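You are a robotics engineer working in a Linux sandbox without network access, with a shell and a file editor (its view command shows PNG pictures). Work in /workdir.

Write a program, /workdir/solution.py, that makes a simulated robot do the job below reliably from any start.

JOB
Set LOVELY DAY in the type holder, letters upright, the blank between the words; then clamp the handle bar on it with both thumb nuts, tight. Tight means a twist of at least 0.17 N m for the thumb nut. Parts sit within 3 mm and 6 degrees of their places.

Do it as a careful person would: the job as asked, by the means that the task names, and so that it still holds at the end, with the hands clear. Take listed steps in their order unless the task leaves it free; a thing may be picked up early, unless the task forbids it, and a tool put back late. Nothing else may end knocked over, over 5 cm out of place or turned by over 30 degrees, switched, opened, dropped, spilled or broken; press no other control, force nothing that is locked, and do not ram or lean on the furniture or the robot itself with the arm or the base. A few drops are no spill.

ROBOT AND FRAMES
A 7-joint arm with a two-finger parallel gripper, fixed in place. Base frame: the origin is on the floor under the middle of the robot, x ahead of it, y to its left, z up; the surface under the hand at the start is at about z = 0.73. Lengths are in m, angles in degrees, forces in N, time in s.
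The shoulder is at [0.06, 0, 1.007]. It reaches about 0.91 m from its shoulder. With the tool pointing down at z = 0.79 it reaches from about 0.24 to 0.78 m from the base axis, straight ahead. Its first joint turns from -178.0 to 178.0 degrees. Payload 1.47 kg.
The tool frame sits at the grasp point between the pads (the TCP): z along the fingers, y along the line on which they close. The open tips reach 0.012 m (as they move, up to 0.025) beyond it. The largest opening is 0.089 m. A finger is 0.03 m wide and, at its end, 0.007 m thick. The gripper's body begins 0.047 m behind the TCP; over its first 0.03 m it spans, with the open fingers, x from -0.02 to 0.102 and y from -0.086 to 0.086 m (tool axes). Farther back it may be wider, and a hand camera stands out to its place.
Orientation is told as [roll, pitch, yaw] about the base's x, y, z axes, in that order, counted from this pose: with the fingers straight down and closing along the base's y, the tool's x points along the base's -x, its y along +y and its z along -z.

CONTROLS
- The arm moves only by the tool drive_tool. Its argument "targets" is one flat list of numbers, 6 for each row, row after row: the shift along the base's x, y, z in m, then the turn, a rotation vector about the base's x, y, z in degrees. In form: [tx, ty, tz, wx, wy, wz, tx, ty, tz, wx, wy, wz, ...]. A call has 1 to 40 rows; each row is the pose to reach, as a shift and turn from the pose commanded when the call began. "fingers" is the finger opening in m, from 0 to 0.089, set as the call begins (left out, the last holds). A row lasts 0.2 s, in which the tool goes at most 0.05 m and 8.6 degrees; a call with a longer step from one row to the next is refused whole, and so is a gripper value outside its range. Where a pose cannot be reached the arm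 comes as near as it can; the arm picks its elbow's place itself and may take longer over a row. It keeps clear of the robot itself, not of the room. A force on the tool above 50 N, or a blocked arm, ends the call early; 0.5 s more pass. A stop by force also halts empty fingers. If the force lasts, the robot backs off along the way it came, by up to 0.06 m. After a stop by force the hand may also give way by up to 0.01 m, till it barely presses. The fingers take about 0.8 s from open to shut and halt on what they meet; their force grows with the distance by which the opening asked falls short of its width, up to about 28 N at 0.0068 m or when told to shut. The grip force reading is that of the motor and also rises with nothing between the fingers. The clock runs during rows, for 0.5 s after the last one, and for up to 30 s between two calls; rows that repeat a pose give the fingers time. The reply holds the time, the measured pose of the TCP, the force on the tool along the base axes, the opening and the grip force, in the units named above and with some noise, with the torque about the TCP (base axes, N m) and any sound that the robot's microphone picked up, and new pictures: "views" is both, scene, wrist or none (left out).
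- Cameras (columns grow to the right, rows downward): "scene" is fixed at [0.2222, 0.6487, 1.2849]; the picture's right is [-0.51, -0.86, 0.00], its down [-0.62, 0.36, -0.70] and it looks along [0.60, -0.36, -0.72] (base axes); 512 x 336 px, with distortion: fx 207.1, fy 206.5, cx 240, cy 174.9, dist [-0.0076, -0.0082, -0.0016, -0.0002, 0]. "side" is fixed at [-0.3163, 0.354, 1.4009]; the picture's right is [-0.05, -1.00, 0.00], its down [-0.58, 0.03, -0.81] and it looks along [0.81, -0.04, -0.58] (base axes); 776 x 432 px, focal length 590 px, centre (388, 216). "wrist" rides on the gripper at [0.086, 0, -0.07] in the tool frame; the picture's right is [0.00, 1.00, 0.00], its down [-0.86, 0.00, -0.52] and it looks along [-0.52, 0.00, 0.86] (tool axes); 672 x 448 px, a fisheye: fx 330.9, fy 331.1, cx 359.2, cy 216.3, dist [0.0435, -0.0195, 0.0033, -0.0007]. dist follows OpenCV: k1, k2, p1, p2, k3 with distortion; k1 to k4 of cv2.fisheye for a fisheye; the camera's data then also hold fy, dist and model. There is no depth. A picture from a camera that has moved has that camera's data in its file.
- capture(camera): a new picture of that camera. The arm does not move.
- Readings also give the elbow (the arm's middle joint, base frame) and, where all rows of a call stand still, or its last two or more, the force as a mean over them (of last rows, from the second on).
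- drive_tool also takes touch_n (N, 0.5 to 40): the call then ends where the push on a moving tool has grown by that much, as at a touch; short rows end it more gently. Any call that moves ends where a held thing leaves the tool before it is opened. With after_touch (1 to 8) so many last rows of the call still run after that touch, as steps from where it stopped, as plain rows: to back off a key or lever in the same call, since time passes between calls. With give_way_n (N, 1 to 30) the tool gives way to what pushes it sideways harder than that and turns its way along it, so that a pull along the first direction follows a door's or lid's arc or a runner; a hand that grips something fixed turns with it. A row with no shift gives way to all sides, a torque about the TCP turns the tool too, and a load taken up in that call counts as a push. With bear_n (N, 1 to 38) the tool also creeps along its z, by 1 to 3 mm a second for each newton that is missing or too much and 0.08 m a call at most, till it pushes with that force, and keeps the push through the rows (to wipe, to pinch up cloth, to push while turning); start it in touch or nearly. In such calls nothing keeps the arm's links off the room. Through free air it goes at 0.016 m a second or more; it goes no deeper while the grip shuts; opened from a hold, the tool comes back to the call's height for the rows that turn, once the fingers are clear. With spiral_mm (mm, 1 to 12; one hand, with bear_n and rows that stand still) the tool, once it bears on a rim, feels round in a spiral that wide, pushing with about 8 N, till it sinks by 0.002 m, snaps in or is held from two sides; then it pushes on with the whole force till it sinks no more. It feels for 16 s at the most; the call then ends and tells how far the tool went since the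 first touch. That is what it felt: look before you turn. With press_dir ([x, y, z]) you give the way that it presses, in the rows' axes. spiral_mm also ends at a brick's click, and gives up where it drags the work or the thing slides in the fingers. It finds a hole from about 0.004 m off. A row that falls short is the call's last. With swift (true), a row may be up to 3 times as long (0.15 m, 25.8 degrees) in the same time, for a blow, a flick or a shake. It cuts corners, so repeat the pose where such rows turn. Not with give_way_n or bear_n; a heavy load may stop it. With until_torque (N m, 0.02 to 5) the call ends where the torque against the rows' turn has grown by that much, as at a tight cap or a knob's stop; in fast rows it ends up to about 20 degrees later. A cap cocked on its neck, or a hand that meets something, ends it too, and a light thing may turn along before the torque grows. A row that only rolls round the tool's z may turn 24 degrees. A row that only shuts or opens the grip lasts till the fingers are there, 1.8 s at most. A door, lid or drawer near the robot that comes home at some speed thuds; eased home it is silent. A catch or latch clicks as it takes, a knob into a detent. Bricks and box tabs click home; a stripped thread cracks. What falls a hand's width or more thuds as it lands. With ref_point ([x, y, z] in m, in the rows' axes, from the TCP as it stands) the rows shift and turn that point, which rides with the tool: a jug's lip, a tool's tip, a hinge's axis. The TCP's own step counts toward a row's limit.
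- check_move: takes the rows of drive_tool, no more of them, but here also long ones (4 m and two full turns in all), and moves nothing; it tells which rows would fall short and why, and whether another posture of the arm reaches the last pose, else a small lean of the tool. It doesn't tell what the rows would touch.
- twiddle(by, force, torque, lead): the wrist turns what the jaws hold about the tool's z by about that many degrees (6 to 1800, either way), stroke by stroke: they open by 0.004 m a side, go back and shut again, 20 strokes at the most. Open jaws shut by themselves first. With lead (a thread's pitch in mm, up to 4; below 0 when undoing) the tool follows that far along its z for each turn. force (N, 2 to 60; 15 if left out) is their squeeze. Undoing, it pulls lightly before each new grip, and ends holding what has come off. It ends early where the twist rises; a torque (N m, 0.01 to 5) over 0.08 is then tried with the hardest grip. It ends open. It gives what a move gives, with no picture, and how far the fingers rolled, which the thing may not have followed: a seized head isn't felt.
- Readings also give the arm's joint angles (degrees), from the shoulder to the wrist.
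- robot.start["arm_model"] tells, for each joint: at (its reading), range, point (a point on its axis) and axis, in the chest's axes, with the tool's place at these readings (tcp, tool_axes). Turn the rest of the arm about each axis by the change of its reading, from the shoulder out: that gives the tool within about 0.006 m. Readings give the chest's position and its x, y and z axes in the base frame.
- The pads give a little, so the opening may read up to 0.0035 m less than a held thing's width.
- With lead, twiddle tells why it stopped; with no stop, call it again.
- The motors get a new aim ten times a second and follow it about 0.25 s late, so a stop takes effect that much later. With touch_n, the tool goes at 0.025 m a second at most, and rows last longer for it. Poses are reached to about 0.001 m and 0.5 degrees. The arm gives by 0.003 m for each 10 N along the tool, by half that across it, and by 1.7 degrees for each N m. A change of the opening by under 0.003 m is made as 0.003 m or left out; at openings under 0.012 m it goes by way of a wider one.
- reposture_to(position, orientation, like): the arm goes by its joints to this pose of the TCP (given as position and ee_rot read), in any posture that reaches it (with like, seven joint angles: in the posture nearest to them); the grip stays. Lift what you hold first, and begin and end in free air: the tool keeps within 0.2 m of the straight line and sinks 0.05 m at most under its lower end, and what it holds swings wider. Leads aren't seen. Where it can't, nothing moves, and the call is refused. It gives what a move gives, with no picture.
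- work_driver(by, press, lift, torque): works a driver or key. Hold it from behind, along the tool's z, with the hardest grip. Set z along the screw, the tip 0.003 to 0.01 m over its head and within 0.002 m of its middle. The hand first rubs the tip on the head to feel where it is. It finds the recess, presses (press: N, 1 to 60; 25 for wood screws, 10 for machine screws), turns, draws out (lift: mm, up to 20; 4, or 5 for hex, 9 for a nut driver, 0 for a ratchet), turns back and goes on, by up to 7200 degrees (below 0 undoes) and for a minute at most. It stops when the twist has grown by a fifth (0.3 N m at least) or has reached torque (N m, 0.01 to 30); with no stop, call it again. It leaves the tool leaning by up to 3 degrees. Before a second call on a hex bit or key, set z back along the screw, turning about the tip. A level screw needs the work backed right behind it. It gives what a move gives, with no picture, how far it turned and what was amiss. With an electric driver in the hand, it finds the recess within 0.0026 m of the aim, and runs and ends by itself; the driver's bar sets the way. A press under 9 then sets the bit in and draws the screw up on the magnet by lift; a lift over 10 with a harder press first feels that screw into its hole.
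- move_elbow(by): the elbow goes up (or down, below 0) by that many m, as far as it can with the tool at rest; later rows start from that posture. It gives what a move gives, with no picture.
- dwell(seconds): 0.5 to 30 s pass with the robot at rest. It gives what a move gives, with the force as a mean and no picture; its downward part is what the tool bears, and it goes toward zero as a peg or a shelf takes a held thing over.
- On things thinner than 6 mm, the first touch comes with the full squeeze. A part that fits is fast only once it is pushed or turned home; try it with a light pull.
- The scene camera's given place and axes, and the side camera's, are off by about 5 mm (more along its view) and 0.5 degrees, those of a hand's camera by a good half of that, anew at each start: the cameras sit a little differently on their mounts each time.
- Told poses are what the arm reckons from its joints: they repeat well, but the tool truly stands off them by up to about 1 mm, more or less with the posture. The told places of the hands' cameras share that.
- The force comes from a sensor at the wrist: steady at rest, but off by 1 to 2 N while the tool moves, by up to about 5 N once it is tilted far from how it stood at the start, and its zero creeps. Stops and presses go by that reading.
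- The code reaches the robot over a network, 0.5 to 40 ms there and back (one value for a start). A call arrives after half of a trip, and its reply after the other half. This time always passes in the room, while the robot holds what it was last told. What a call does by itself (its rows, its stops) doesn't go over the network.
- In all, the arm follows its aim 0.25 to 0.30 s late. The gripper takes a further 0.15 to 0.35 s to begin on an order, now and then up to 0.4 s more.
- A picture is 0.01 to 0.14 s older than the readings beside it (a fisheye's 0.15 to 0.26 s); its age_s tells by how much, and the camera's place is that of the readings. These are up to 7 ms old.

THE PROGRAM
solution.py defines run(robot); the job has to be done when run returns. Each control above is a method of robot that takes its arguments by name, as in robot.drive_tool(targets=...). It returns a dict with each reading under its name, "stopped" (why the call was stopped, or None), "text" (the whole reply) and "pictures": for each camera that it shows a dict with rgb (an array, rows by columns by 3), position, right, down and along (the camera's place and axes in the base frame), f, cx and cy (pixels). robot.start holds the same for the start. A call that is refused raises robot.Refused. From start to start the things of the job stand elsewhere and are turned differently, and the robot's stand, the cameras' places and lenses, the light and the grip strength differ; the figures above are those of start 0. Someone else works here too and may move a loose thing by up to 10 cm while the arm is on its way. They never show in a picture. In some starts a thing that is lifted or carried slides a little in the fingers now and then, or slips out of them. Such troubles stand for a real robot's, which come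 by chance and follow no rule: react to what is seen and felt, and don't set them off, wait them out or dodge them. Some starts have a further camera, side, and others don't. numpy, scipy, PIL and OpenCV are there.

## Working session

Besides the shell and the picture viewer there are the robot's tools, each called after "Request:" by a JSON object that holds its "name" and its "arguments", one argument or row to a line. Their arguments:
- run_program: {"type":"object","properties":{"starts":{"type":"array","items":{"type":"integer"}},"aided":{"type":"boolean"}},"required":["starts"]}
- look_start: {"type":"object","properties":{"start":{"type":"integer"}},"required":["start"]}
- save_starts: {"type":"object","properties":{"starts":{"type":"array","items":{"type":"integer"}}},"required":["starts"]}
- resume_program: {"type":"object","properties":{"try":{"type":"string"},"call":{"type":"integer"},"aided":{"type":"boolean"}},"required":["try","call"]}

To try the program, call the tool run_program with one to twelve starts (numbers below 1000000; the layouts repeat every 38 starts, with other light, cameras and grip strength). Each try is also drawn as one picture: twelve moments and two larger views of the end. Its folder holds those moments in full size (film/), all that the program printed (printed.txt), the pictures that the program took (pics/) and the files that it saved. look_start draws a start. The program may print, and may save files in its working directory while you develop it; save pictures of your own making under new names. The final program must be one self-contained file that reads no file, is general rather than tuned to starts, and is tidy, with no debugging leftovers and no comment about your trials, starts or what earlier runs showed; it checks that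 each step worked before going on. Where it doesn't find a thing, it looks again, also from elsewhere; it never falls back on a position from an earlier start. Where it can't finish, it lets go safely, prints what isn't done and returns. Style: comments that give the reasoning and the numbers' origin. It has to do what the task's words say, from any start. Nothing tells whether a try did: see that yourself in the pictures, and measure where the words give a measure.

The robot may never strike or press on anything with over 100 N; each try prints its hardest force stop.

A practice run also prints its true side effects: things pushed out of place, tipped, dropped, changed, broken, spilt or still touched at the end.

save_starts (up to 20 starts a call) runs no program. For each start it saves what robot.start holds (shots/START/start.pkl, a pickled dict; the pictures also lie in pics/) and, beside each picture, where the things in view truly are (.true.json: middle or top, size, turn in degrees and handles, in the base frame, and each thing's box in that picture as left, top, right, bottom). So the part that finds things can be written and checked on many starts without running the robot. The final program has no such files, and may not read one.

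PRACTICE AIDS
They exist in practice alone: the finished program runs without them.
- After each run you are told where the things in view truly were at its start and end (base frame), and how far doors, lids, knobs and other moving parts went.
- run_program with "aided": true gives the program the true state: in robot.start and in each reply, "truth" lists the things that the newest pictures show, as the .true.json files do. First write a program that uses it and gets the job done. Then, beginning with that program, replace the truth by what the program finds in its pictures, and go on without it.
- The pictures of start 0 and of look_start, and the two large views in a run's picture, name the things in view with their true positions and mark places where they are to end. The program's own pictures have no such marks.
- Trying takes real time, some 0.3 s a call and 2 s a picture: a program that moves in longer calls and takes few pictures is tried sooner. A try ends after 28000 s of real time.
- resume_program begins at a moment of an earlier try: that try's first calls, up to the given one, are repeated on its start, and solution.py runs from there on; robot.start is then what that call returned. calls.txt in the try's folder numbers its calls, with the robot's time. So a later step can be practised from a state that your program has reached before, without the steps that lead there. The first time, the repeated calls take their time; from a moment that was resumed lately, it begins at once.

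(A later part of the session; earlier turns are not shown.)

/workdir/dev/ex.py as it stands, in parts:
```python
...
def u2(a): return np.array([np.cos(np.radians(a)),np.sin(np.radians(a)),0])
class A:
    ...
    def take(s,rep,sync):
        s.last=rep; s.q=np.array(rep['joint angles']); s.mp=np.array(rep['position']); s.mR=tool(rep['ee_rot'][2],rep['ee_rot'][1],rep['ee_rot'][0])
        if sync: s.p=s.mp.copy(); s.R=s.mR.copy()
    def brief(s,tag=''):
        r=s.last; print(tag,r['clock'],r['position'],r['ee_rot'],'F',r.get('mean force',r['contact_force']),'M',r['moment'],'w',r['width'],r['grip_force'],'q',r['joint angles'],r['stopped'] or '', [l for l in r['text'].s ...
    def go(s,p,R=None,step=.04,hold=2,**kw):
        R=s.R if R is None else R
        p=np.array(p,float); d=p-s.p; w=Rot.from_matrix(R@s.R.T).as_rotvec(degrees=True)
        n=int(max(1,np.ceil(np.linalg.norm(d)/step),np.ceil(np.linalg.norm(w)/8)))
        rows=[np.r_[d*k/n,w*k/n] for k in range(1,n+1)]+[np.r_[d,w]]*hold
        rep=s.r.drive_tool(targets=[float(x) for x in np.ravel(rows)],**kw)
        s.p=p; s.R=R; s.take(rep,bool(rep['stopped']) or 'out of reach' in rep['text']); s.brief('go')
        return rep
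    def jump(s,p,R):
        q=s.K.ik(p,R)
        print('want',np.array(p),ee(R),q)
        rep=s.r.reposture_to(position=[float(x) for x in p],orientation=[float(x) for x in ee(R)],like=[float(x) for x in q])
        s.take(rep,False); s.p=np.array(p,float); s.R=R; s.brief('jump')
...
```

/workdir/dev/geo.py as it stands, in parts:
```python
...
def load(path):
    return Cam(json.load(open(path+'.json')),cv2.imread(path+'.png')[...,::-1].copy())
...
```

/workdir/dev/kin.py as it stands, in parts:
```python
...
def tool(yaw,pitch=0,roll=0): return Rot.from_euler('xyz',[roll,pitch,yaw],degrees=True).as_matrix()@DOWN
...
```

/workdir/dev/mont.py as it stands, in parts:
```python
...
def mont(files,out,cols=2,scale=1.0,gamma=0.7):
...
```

```bash
cd /workdir; cut -c1-260 runs/014_start4/printed.txt
```

```text
released 134.8 [('t', [0.384, 0.346, 0.756], 5.0, 0), ('h', [0.385, 0.346, 0.792], -175.0, 0), ('t', [0.502, 0.357, 0.787], -97.0, 0), ('t', [0.487, 0.542, 0.738], 69.0, 0)]
shut 139.0 [0.5094, 0.35, 0.8115] [-0.2, 0.3, 137.9] F [0.6, -1.2, 0.2] M [-0.02, 0.03, -0.01] w 0.0232 25.1 q [45.1, 29.7, -8.0, 103.8, 5.2, 46.6, 76.7]  []
open 140.9 [0.5083, 0.3633, 0.8114] [0.1, 0.0, -127.8] F [0.1, -0.3, 0.1] M [0.04, 0.01, -0.01] w 0.0312 0.1 q [30.2, 31.3, 10.2, 101.3, -7.3, 48.0, -8.4]  []
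0 140.9 [('t', [0.384, 0.346, 0.756], 5.0, 0), ('h', [0.385, 0.346, 0.792], -175.0, 0), ('t', [0.502, 0.357, 0.787], 161.0, 0), ('t', [0.487, 0.542, 0.738], 69.0, 0)]
shut 154.8 [0.509, 0.3502, 0.8109] [-0.1, 0.0, 137.9] F [-0.6, -0.4, 0.7] M [0.04, 0.03, -0.02] w 0.0232 25.1 q [45.1, 29.8, -8.0, 103.6, 5.5, 46.8, 76.5]  []
open 156.7 [0.5076, 0.3633, 0.8107] [0.2, 0.2, -128.1] F [0.1, -0.1, 0.0] M [0.03, 0.01, -0.01] w 0.0304 0.1 q [30.3, 31.2, 10.0, 101.8, -7.2, 47.5, -8.1]  []
4 156.7 [('t', [0.384, 0.346, 0.756], 5.0, 0), ('h', [0.385, 0.346, 0.792], -175.0, 0), ('t', [0.502, 0.357, 0.786], 161.0, 0), ('t', [0.487, 0.542, 0.738], 69.0, 0)]
shut 171.0 [0.5083, 0.3509, 0.8097] [0.0, 0.3, 137.7] F [-2.3, 1.1, 0.1] M [0.05, 0.01, 0.02] w 0.0232 24.8 q [45.5, 30.0, -8.2, 103.7, 5.2, 46.6, 77.0]  []
open 173.1 [0.5077, 0.3634, 0.8098] [0.0, 0.4, -128.2] F [0.1, 0.1, 0.1] M [0.0, 0.0, 0.0] w 0.0304 0.1 q [30.2, 31.2, 10.1, 102.0, -7.0, 47.0, -8.3]  []
8 173.1 [('t', [0.384, 0.346, 0.756], 5.0, 0), ('h', [0.385, 0.347, 0.792], -175.0, 0), ('t', [0.502, 0.357, 0.785], 161.0, 0), ('t', [0.487, 0.542, 0.738], 69.0, 0)]
shut 187.8 [0.5082, 0.3509, 0.8085] [0.0, 0.1, 137.7] F [-3.0, 2.3, 0.0] M [0.13, 0.03, 0.02] w 0.0232 25.0 q [45.8, 30.2, -8.7, 103.6, 5.8, 46.6, 76.6]  []
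open 189.7 [0.5082, 0.3633, 0.8093] [0.0, 0.2, -128.1] F [0.0, 0.1, -0.5] M [-0.01, 0.0, 0.0] w 0.0304 0.1 q [30.6, 31.4, 9.6, 101.6, -6.8, 47.3, -8.5]  []
12 189.7 [('t', [0.384, 0.346, 0.756], 5.0, 0), ('h', [0.385, 0.346, 0.792], -175.0, 0), ('t', [0.502, 0.357, 0.784], 160.0, 0), ('t', [0.487, 0.542, 0.738], 69.0, 0)]
shut 203.5 [0.5083, 0.3509, 0.8078] [-0.2, 0.1, 137.6] F [-1.9, 2.6, -0.1] M [0.15, -0.03, 0.02] w 0.0232 25.1 q [45.7, 30.2, -8.6, 103.8, 5.9, 46.3, 76.6]  []
open 205.6 [0.5085, 0.3626, 0.808] [0.2, 0.0, -127.9] F [0.4, 0.2, -0.2] M [-0.01, 0.04, 0.0] w 0.0304 0.1 q [30.6, 31.5, 9.6, 101.6, -7.1, 47.4, -8.5]  []
16 205.6 [('t', [0.384, 0.346, 0.756], 5.0, 0), ('h', [0.385, 0.347, 0.792], -175.0, 0), ('t', [0.502, 0.357, 0.783], 161.0, 0), ('t', [0.487, 0.542, 0.738], 69.0, 0)]
```

```bash
cd /workdir; tail -1 runs/014_start4/calls.txt; cat > dev/nut.py <<'E'
from ex import *
hp=np.array([.384,.3463,0]); hy=5
class N:
    def __init__(s,robot):
        s.r=robot; s.a=A(robot); s.brief=s.a.brief; s.a.brief=lambda t='':None
    def truth(s,tag):
        c=s.r.capture(camera='wrist'); print(tag,s.a.last['clock'],[(t['name'][0],t['centre'],t['yaw'],t['tilt']) for t in c['truth'] if t['name'] in('thumb nut','type holder','handle bar')])
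    def pose(s,e,th,z,off=.009): return np.r_[(hp+e*.119*u2(hy)+e*off*u2(hy+th))[:2],z],tool(185+th)
    def swing(s,e,t0,t1,z,n,off=.009,pre=1,post=0,**kw):
        a=s.a; rows=[np.zeros(6)]*pre
        for k in list(range(1,n+1))+[n]*post:
            th=t0+(t1-t0)*k/n; p,R=s.pose(e,th,z,off); rows.append(np.r_[p-a.p,0,0,th-t0])
        r=s.r.drive_tool(targets=[float(x) for x in np.ravel(rows)],**kw); a.p=p; a.R=R; a.take(r,bool(r['stopped']))
        F=np.array(r.get('mean force',r['contact_force'])); d=a.mp-(hp+e*.119*u2(hy))
        s.tq=r['moment'][2]+d[0]*F[1]-d[1]*F[0]; s.F=F
        return r
E
cat > solution.py <<'E'
import sys; sys.path.insert(0,'/workdir/dev')
from nut import *
def run(robot):
    n=N(robot); a=n.a; z=a.p[2]
    a.go(*n.pose(1,47,z))
    for i in range(3):
        z-=.00025
        n.swing(1,47,-47,z,4,fingers=0.0,swift=True); n.swing(1,-47,47,z,4,fingers=.031,swift=True)
    n.truth('A'); a.go(a.p+[0,0,.06],fingers=.04)
    p=np.array([.487,.542,.747-.009+.025]); R=tool(185)
    a.jump([p[0],p[1],.87],R); a.go(p); a.go(p,fingers=0.0,hold=1); a.go([p[0],p[1],.88])
    s=hp-.119*u2(hy)
    a.jump([s[0],s[1],.88],R); a.go([s[0],s[1],p[2]+.052+.006])
    a.go([s[0],s[1],p[2]+.038],step=.002,touch_n=3); n.brief('touch')
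    a.go(a.p,fingers=.034,hold=1); n.truth('released')
    z=.7955-.009+.025
    a.go(*n.pose(-1,47,z))
    for i in range(21):
        z-=.00025
        n.swing(-1,47,-47,z,4,fingers=0.0,swift=True); print(i,'%.3f'%n.tq,n.F,end=' | '); n.swing(-1,-47,47,z,4,fingers=.031,swift=True)
    n.truth('B')
E
```

```text
120 205.6 s capture
```

Request:
{"name": "resume_program", "arguments": {
  "try": "014_start4",
  "call": 120,
  "aided": true
}}

```text
start 4: the program ran to its end; ended at 320 s after 62 calls; force stops 0; side effects: none; picture: runs/015_start4/film.png
truly, at the start (base frame, m): type holder middle [0.384, 0.346, 0.756], turned 5.0 degrees; letter block middle [0.126, 0.396, 0.747], turned 89.0 degrees; letter block middle [0.122, 0.625, 0.747], turned -96.0 degrees; letter block middle [0.265, 0.442, 0.747], turned 27.0 degrees; blank block middle [0.175, 0.489, 0.745], turned -84.0 degrees; letter block middle [0.204, 0.449, 0.747], turned 100.0 degrees; letter block middle [0.216, 0.527, 0.747], turned 152.0 degrees; letter block middle [0.163, 0.302, 0.747], turned 53.0 degrees; letter block middle [-0.077, 0.588, 0.747], turned -176.0 degrees; letter block middle [0.207, 0.642, 0.747], turned 163.0 degrees; letter block middle [0.132, 0.466, 0.747], turned 169.0 degrees; handle bar middle [0.267, 0.575, 0.757], turned 177.0 degrees; thumb nut middle [0.317, 0.463, 0.738], turned -106.0 degrees; thumb nut middle [0.487, 0.542, 0.738], turned 69.0 degrees; nut block middle [0.438, 0.465, 0.741], turned 0.0 degrees
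truly, at the end (base frame, m): type holder middle [0.384, 0.346, 0.756], turned 5.0 degrees; letter block middle [0.314, 0.339, 0.748], turned 5.0 degrees; letter block middle [0.122, 0.625, 0.747], turned -96.0 degrees; letter block middle [0.334, 0.341, 0.748], turned 5.0 degrees; blank block middle [0.175, 0.489, 0.745], turned -84.0 degrees; letter block middle [0.434, 0.35, 0.748], turned 5.0 degrees; letter block middle [0.473, 0.354, 0.748], turned 5.0 degrees; letter block middle [0.294, 0.338, 0.748], turned 5.0 degrees; letter block middle [-0.077, 0.588, 0.747], turned -176.0 degrees; letter block middle [0.207, 0.642, 0.747], turned 163.0 degrees; letter block middle [0.454, 0.352, 0.748], turned 5.0 degrees; handle bar middle [0.384, 0.346, 0.792], turned -175.0 degrees; thumb nut middle [0.501, 0.357, 0.782], turned -109.0 degrees; thumb nut middle [0.266, 0.335, 0.781], turned -20.0 degrees; nut block middle [0.438, 0.465, 0.741], turned 0.0 degrees; type rest middle [-0.037, 0.465, 0.739], turned 0.0 degrees
truly, parts that move: light switch rocker turns from -7 (shut) to 7 (open) degrees: 7 at the start, 7 to 7 on the way, 7 at the end
A 219.6 [('t', [0.384, 0.346, 0.756], 5.0, 0), ('h', [0.385, 0.347, 0.792], -175.0, 0), ('t', [0.502, 0.357, 0.782], -109.0, 0), ('t', [0.487, 0.542, 0.738], 69.0, 0)]
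want [0.487 0.542 0.87 ] [   0.    0. -175.] [51.4368 52.3397  0.6566 54.9673 -0.5445 72.6956 47.    ]
want [0.2655 0.3359 0.88  ] [   0.    0. -175.] [ 58.1252  -7.2907   0.4294 140.4339   0.0747  46.8566  53.5   ]
touch 232.7 [0.2654, 0.3362, 0.8115] [0.0, -0.2, -174.9] F [0.1, -0.4, -0.1] M [-0.01, 0.0, -0.01] w 0.0232 25.2 q [51.9, 1.9, 6.6, 143.9, -0.1, 34.3, 53.5] stopped in row 7: the force on the tool changed by as much as was asked; the commanded pose now lies on the row's line, as far along as the tool got ["stopped in row 7: the force on the tool changed by as much as was asked; the commanded pose now lies on the row's line, as far along as the tool got"]
released 234.0 [('t', [0.384, 0.346, 0.756], 5.0, 0), ('h', [0.384, 0.347, 0.792], -175.0, 0), ('t', [0.501, 0.357, 0.782], -109.0, 0), ('t', [0.266, 0.336, 0.787], 72.0, 0)]
0 0.012 [ 1.9  0.8 -0.1] | 1 0.031 [ 0.1  2.9 -0.1] | 2 0.015 [1.2 2.6 0.2] | 3 0.016 [1.7 1.9 0. ] | 4 0.024 [2.4 1.7 0. ] | 5 0.024 [1.5 1.  0. ] | 6 0.027 [1.7 1.9 0. ] | 7 0.015 [1.9 1.9 0. ] | 8 0.009 [1.2 0.4 0. ] | 9 -0.009 [1.1 1.8 0.1] | 10 0.019 [ 1.8  1.3 -0.1] | 11 0.024 [0.2 0.7 0. ] | 12 -0.020 [ 1.8  1.3 -0.1] | 13 0.039 [3.3 0.  0. ] | 14 0.018 [ 0.7 -0.5 -0.1] | 15 -0.011 [ 1.   2.2 -0.2] | 16 0.027 [ 1.9  1.7 -0.2] | 17 0.021 [ 0.5  0.9 -0.1] | 18 0.017 [ 2.9 -0.9  0.1] | 19 -0.005 [ 0.9 -0.1 -0.2] | 20 0.003 [ 2.9 -0.1 -0.1] | B 320.2 [('t', [0.384, 0.346, 0.756], 5.0, 0), ('h', [0.384, 0.346, 0.792], -175.0, 0), ('t', [0.501, 0.357, 0.782], -109.0, 0), ('t', [0.266, 0.335, 0.781], -20.0, 0)]
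```

```bash
cd /workdir; cut -c1-260 runs/015_start4/printed.txt | head -5;  tail -1 runs/015_start4/calls.txt
```

```text
A 219.6 [('t', [0.384, 0.346, 0.756], 5.0, 0), ('h', [0.385, 0.347, 0.792], -175.0, 0), ('t', [0.502, 0.357, 0.782], -109.0, 0), ('t', [0.487, 0.542, 0.738], 69.0, 0)]
want [0.487 0.542 0.87 ] [   0.    0. -175.] [51.4368 52.3397  0.6566 54.9673 -0.5445 72.6956 47.    ]
want [0.2655 0.3359 0.88  ] [   0.    0. -175.] [ 58.1252  -7.2907   0.4294 140.4339   0.0747  46.8566  53.5   ]
touch 232.7 [0.2654, 0.3362, 0.8115] [0.0, -0.2, -174.9] F [0.1, -0.4, -0.1] M [-0.01, 0.0, -0.01] w 0.0232 25.2 q [51.9, 1.9, 6.6, 143.9, -0.1, 34.3, 53.5] stopped in row 7: the force on the tool changed by as much as was asked; the commanded pose now lies on
released 234.0 [('t', [0.384, 0.346, 0.756], 5.0, 0), ('h', [0.384, 0.347, 0.792], -175.0, 0), ('t', [0.501, 0.357, 0.782], -109.0, 0), ('t', [0.266, 0.336, 0.787], 72.0, 0)]
182 320.2 s capture
```

```bash
cd /workdir; cat > solution.py <<'E'
import sys; sys.path.insert(0,'/workdir/dev')
from nut import *
def run(robot):
    n=N(robot); a=n.a; z=.7895-.009+.025
    def tight(e,lim,step):
        a.go([*a.p[:2],.86]); a.go(n.pose(e,24,.86,0)[0],tool(185+24)); a.go(*n.pose(e,24,z,0)); tot=0
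        for i in range(14):
            a.go(a.p,fingers=0.0,hold=1); th=24
            while th>-24:
                n.swing(e,th,th-step,z,1,off=0,pre=0,post=2); th-=step; tot+=step; print(tot,'%.2f'%n.tq,end=' | ')
                if n.tq>lim: break
            a.go(a.p,fingers=.031,hold=1)
            if n.tq>lim: break
            n.swing(e,th,24,z,2,off=0,pre=0)
        print(); n.truth(e)
    tight(-1,.08,16); tight(1,.12,12); tight(-1,.24,6); tight(1,.24,6)
E
```

```text
(no output)
```

Request:
{"name": "resume_program", "arguments": {
  "try": "015_start4",
  "call": 182,
  "aided": true
}}

```text
start 4: the program ran to its end; ended at 453 s after 113 calls; force stops 0; side effects: none; picture: runs/016_start4/film.png
truly, at the start (base frame, m): type holder middle [0.384, 0.346, 0.756], turned 5.0 degrees; letter block middle [0.126, 0.396, 0.747], turned 89.0 degrees; letter block middle [0.122, 0.625, 0.747], turned -96.0 degrees; letter block middle [0.265, 0.442, 0.747], turned 27.0 degrees; blank block middle [0.175, 0.489, 0.745], turned -84.0 degrees; letter block middle [0.204, 0.449, 0.747], turned 100.0 degrees; letter block middle [0.216, 0.527, 0.747], turned 152.0 degrees; letter block middle [0.163, 0.302, 0.747], turned 53.0 degrees; letter block middle [-0.077, 0.588, 0.747], turned -176.0 degrees; letter block middle [0.207, 0.642, 0.747], turned 163.0 degrees; letter block middle [0.132, 0.466, 0.747], turned 169.0 degrees; handle bar middle [0.267, 0.575, 0.757], turned 177.0 degrees; thumb nut middle [0.317, 0.463, 0.738], turned -106.0 degrees; thumb nut middle [0.487, 0.542, 0.738], turned 69.0 degrees; nut block middle [0.438, 0.465, 0.741], turned 0.0 degrees
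truly, at the end (base frame, m): type holder middle [0.384, 0.345, 0.756], turned 5.0 degrees; letter block middle [0.314, 0.338, 0.748], turned 5.0 degrees; letter block middle [0.122, 0.625, 0.747], turned -96.0 degrees; letter block middle [0.334, 0.34, 0.748], turned 5.0 degrees; blank block middle [0.175, 0.489, 0.745], turned -84.0 degrees; letter block middle [0.434, 0.35, 0.748], turned 5.0 degrees; letter block middle [0.473, 0.354, 0.748], turned 5.0 degrees; letter block middle [0.294, 0.337, 0.748], turned 5.0 degrees; letter block middle [-0.077, 0.588, 0.747], turned -176.0 degrees; letter block middle [0.207, 0.642, 0.747], turned 163.0 degrees; letter block middle [0.454, 0.352, 0.748], turned 5.0 degrees; handle bar middle [0.384, 0.345, 0.792], turned -175.0 degrees; thumb nut middle [0.501, 0.356, 0.781], turned -97.0 degrees; thumb nut middle [0.266, 0.334, 0.781], turned 94.0 degrees; nut block middle [0.438, 0.465, 0.741], turned 0.0 degrees
truly, parts that move: light switch rocker turns from -7 (shut) to 7 (open) degrees: 7 at the start, 7 to 7 on the way, 7 at the end
16 -0.02 | 32 -0.03 | 48 -0.02 | 64 -0.02 | 80 -0.02 | 96 -0.02 | 112 -0.02 | 128 -0.02 | 144 -0.01 | 160 0.03 | 176 0.03 | 192 0.02 | 208 -0.01 | 224 0.03 | 240 0.08 | 
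-1 360.0 [('t', [0.383, 0.345, 0.756], 5.0, 0), ('h', [0.384, 0.346, 0.792], -174.0, 0), ('t', [0.266, 0.334, 0.781], 94.0, 0)]
12 0.04 | 24 0.04 | 36 0.04 | 48 0.02 | 60 0.04 | 72 0.04 | 84 0.04 | 96 0.04 | 108 0.05 | 120 0.04 | 132 0.06 | 144 0.05 | 156 0.09 | 168 0.10 | 180 0.09 | 192 0.13 | 
1 396.1 [('t', [0.384, 0.345, 0.756], 5.0, 0), ('h', [0.384, 0.345, 0.792], -175.0, 0), ('t', [0.501, 0.357, 0.781], 58.0, 0), ('t', [0.266, 0.334, 0.781], 94.0, 0)]
6 0.32 | 
-1 404.8 [('t', [0.384, 0.345, 0.756], 5.0, 0), ('h', [0.384, 0.345, 0.792], -175.0, 0), ('t', [0.266, 0.334, 0.781], 94.0, 0)]
6 0.13 | 12 0.12 | 18 0.13 | 24 0.13 | 30 0.12 | 36 0.12 | 42 0.13 | 48 0.13 | 54 0.15 | 60 0.15 | 66 0.16 | 72 0.14 | 78 0.17 | 84 0.18 | 90 0.17 | 96 0.19 | 102 0.18 | 108 0.21 | 114 0.20 | 120 0.24 | 126 0.16 | 132 0.24 | 138 0.23 | 144 0.22 | 150 0.24 | 156 0.18 | 162 0.35 | 
1 453.3 [('t', [0.384, 0.345, 0.756], 5.0, 0), ('h', [0.384, 0.345, 0.792], -175.0, 0), ('t', [0.501, 0.356, 0.781], -97.0, 0), ('t', [0.266, 0.334, 0.781], 94.0, 0)]
```

```bash
cd /workdir
cat dev/t10.py | head -60; python3 - <<'E'
import json,numpy as np,pickle
W=json.load(open('dev/walls.json'))
import matplotlib
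E
python3 - <<'E'
import json,numpy as np,pickle
W=json.load(open('/workdir/dev/walls.json'))
for s in range(38):
    a,d=W[str(s)]; d=round((d+.02)/.05)*.05; n=np.array([np.cos(np.radians(a)),np.sin(np.radians(a))]); l=np.array([-n[1],n[0]])
    T=[t for t in json.load(open(f'/workdir/shots/{s}/all.json')) if 'size' in t]
    st=pickle.load(open(f'/workdir/shots/{s}/start.pkl','rb'))
    g=lambda k:np.array([t['centre'][:2] for t in T if k in t['name']])
    P=np.array([t['centre'][:2] for t in T if t['name'] not in('type rest','nut block')])
    f=lambda k:' '.join('%.3f %.3f'%(p@l,d-p@n) for p in g(k))
    H=[t for t in T if t['name']=='type holder'][0]
    print(s,a,'%.2f'%d,'s %.2f %.2f'%((P@l).min(),(P@l).max()),'t %.3f %.3f'%((d-P@n).min(),(d-P@n).max()),'rest',f('rest'),'nb',f('nut block'),'H',f('holder'),(H['yaw']-a+90+90)%180-90,'hand %.2f %.2f %.2f'%(np.dot(st['position'][:2],l),d-np.dot(st['position'][:2],n),st['position'][2]),len(st['pictures']),set(t['name'] for t in T)-{'type holder','letter block','blank block','thumb nut','handle bar','nut block','type rest'})
E
```

```text
import sys,itertools,copy; sys.path.insert(0,'/workdir/dev')
from lab import *; from mont import mont
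C=pickle.load(open('dev/c20.pkl','rb'))
R=Rz(-89.); o=np.array([.548,-.104,0])
def ticks(im):
    im=np.clip(im*1.4,0,255).astype(np.uint8)
    for x in range(-140,141,10): cv2.line(im,((x+150)*6,0),((x+150)*6,12+12*(x%50==0)),(0,255,255))
    for y in range(0,70,10): cv2.line(im,(0,y*6),(15,y*6),(0,255,255))
    return im
xs=np.arange(-.15,.15,1/6000); ys=np.arange(-.02,.02,1/6000)
ims=[]
for i in (16,19,21,23):
    ims.append(ticks(C[i].plane(o+[0,0,.734],R[:,0],R[:,1],xs,ys)[...,::-1].copy()))
for i in (10,16):
    ims.append(ticks(C[i].plane(o+[0,0,.79],R[:,0],np.array([0,0,-1.]),xs,np.arange(0,.062,1/6000))[...,::-1].copy()))
cv2.imwrite('pics/a.png',np.vstack([i[:,:1800] for i in ims]))
0 45 0.80 s -0.39 0.25 t 0.053 0.379 rest  nb -0.337 0.235 H -0.064 0.053 5.0 hand -0.18 0.45 1.08 3 set()
1 45 0.80 s -0.56 0.11 t 0.090 0.408 rest -0.012 0.235 nb  H -0.241 0.246 0.0 hand -0.18 0.43 1.08 3 set()
2 45 0.80 s -0.51 0.57 t 0.083 0.408 rest 0.037 0.235 nb  H -0.217 0.235 0.0 hand 0.20 0.44 1.06 3 {'tall trunk card'}
3 0 0.70 s -0.43 0.31 t 0.067 0.402 rest  nb -0.337 0.235 H -0.138 0.282 39.0 hand -0.25 0.23 0.98 3 set()
4 90 0.70 s -0.49 0.08 t 0.058 0.398 rest  nb -0.438 0.235 H -0.384 0.354 5.0 hand -0.46 0.46 1.03 3 set()
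5 45 0.85 s -0.48 0.25 t 0.045 0.366 rest 0.088 0.235 nb  H -0.156 0.221 1.0 hand 0.11 0.48 1.01 3 set()
6 45 0.75 s -0.31 0.21 t 0.050 0.410 rest  nb -0.387 0.235 H -0.215 0.239 -1.0 hand -0.38 0.48 0.98 3 set()
7 0 0.70 s -0.39 0.33 t 0.056 0.403 rest  nb -0.337 0.235 H -0.116 0.314 48.0 hand -0.26 0.23 0.98 3 set()
8 45 0.80 s -0.33 0.27 t 0.047 0.384 rest 0.138 0.235 nb  H 0.096 0.367 -2.0 hand -0.02 0.42 1.00 3 set()
9 45 0.80 s -0.29 0.31 t 0.055 0.394 rest 0.187 0.235 nb -0.299 0.279 H -0.010 0.281 -90.0 hand -0.04 0.30 0.99 3 set()
10 45 0.85 s -0.33 0.29 t 0.055 0.397 rest  nb -0.363 0.240 H -0.129 0.290 -49.0 hand -0.25 0.44 0.97 3 set()
11 45 0.75 s -0.43 0.12 t 0.055 0.395 rest 0.088 0.235 nb  H -0.167 0.254 -4.0 hand 0.08 0.29 1.08 3 set()
12 45 0.80 s -0.37 0.26 t 0.067 0.377 rest  nb -0.337 0.235 H -0.091 0.222 -3.0 hand -0.33 0.45 1.04 3 set()
13 45 0.85 s -0.35 0.26 t 0.090 0.396 rest  nb -0.387 0.235 H -0.168 0.236 0.0 hand -0.39 0.61 0.98 3 set()
14 45 0.80 s -0.55 0.52 t 0.026 0.408 rest -0.045 0.234 nb  H -0.275 0.195 -6.0 hand 0.20 0.32 1.06 3 {'tall trunk card'}
15 45 0.80 s -0.37 0.22 t 0.062 0.396 rest  nb -0.387 0.234 H -0.185 0.265 0.0 hand -0.32 0.45 1.04 3 set()
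16 45 0.80 s -0.29 0.33 t 0.031 0.394 rest 0.187 0.235 nb  H -0.014 0.306 -48.0 hand 0.21 0.47 1.01 3 set()
17 45 0.80 s -0.48 0.18 t 0.103 0.402 rest  nb -0.438 0.235 H -0.293 0.313 53.0 hand -0.30 0.48 1.01 3 set()
18 45 0.75 s -0.42 0.16 t 0.055 0.381 rest 0.037 0.235 nb -0.438 0.235 H -0.211 0.224 -3.0 hand -0.16 0.33 1.07 3 set()
19 45 0.80 s -0.37 0.07 t 0.056 0.392 rest 0.037 0.235 nb  H -0.204 0.242 3.0 hand 0.12 0.36 1.01 3 set()
20 0 0.70 s -0.39 0.27 t 0.062 0.404 rest 0.138 0.235 nb  H -0.140 0.261 -7.0 hand -0.02 0.21 1.03 3 set()
21 45 0.80 s -0.33 0.35 t 0.044 0.366 rest 0.187 0.235 nb  H -0.065 0.285 46.0 hand 0.15 0.36 1.00 3 set()
22 45 0.75 s -0.56 0.52 t 0.066 0.408 rest -0.013 0.235 nb  H -0.356 0.296 66.0 hand 0.16 0.26 1.02 3 {'tall trunk card'}
23 45 0.80 s -0.35 0.52 t 0.054 0.408 rest -0.012 0.235 nb  H -0.262 0.229 1.0 hand 0.12 0.41 1.04 3 {'tall trunk card'}
24 0 0.70 s -0.36 0.27 t 0.047 0.384 rest 0.138 0.235 nb -0.366 0.339 H -0.146 0.301 69.0 hand -0.05 0.24 1.03 3 set()
25 45 0.80 s -0.36 0.31 t 0.060 0.393 rest  nb -0.269 0.344 H -0.074 0.304 -43.0 hand -0.30 0.44 0.97 3 set()
26 45 0.80 s -0.39 0.17 t 0.052 0.385 rest 0.037 0.235 nb -0.438 0.235 H -0.342 0.369 2.0 hand -0.13 0.28 1.04 3 set()
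27 45 0.80 s -0.32 0.28 t 0.086 0.401 rest  nb -0.337 0.235 H -0.116 0.373 9.0 hand -0.25 0.41 1.04 3 set()
28 0 0.70 s -0.34 0.31 t 0.057 0.399 rest 0.188 0.235 nb  H -0.107 0.242 0.0 hand 0.15 0.28 1.00 3 set()
29 45 0.80 s -0.23 0.67 t 0.097 0.408 rest 0.138 0.235 nb  H -0.004 0.381 -5.0 hand 0.25 0.41 0.97 3 {'tall trunk card'}
30 45 0.80 s -0.52 0.12 t 0.060 0.378 rest 0.006 0.233 nb  H -0.296 0.270 -6.0 hand -0.16 0.42 1.04 3 set()
31 45 0.80 s -0.26 0.35 t 0.048 0.382 rest 0.187 0.235 nb  H -0.112 0.240 -12.0 hand 0.24 0.51 1.02 3 set()
32 45 0.75 s -0.45 0.19 t 0.034 0.381 rest 0.037 0.235 nb  H -0.286 0.296 85.0 hand 0.13 0.26 1.06 3 set()
33 45 0.85 s -0.25 0.28 t 0.047 0.395 rest  nb -0.338 0.235 H -0.117 0.235 0.0 hand -0.30 0.47 1.03 3 set()
34 45 0.75 s -0.40 0.25 t 0.046 0.399 rest 0.137 0.235 nb -0.337 0.235 H -0.139 0.307 26.0 hand -0.07 0.22 1.04 3 set()
35 45 0.85 s -0.33 0.57 t 0.040 0.479 rest  nb  H -0.179 0.289 75.0 hand 0.22 0.46 0.99 3 {'short trunk card', 'tall trunk card'}
36 45 0.75 s -0.49 0.18 t 0.052 0.372 rest  nb -0.438 0.235 H -0.495 0.367 1.0 hand -0.38 0.48 0.98 3 set()
37 0 0.70 s -0.32 0.23 t 0.055 0.367 rest  nb -0.387 0.235 H -0.108 0.285 89.0 hand -0.40 0.53 1.00 3 set()Traceback (most recent call last):
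  File "<stdin>", line 3, in <module>
ModuleNotFoundError: No module named 'matplotlib'
```

```bash
cd /workdir; python3 - <<'E'
import sys; sys.path.insert(0,'dev')
from geo import *; from mont import mont
ims=[]
for s in (0,2,3,4,14,22,29,35,36):
    st=pickle.load(open(f'shots/{s}/start.pkl','rb'))
    ims.append(st['pictures']['scene']['rgb'][...,::-1].copy())
    print(s,st['pictures']['scene']['position'],st['pictures']['scene']['along'],[ (t['name'],t['centre'],t['size']) for t in json.load(open(f'shots/{s}/all.json')) if 'card' in t['name']])
mont(ims,'pics/a.png',3,1)
E
```

```text
0 [0.2222 0.6487 1.2849] [ 0.6015 -0.3552 -0.7156] []
2 [0.2201 0.6476 1.2848] [ 0.0284 -0.6756 -0.7368] [('tall trunk card', [-0.124, 0.678, 0.843], [0.236, 0.003, 0.205])]
3 [0.0516 0.647  1.2864] [ 0.43   -0.8498 -0.3048] []
4 [0.0514 0.4999 1.4441] [ 0.4019 -0.0296 -0.9152] []
14 [0.221  0.6489 1.4442] [ 0.3054 -0.2915 -0.9065] [('tall trunk card', [-0.089, 0.643, 0.843], [0.236, 0.003, 0.205])]
22 [ 0.2198 -0.4975  1.4449] [-0.0574  0.6915 -0.7201] [('tall trunk card', [-0.124, 0.608, 0.843], [0.236, 0.003, 0.205])]
29 [0.22   0.4987 1.2841] [-0.0169 -0.3779 -0.9257] [('tall trunk card', [-0.195, 0.749, 0.843], [0.236, 0.003, 0.205])]
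35 [ 0.3991 -0.647   1.2858] [-0.2579  0.8542 -0.4514] [('tall trunk card', [-0.089, 0.714, 0.843], [0.236, 0.003, 0.205]), ('short trunk card', [-0.139, 0.664, 0.823], [0.236, 0.003, 0.165])]
36 [0.0525 0.6496 1.4449] [ 0.7053 -0.1323 -0.6964] []
```

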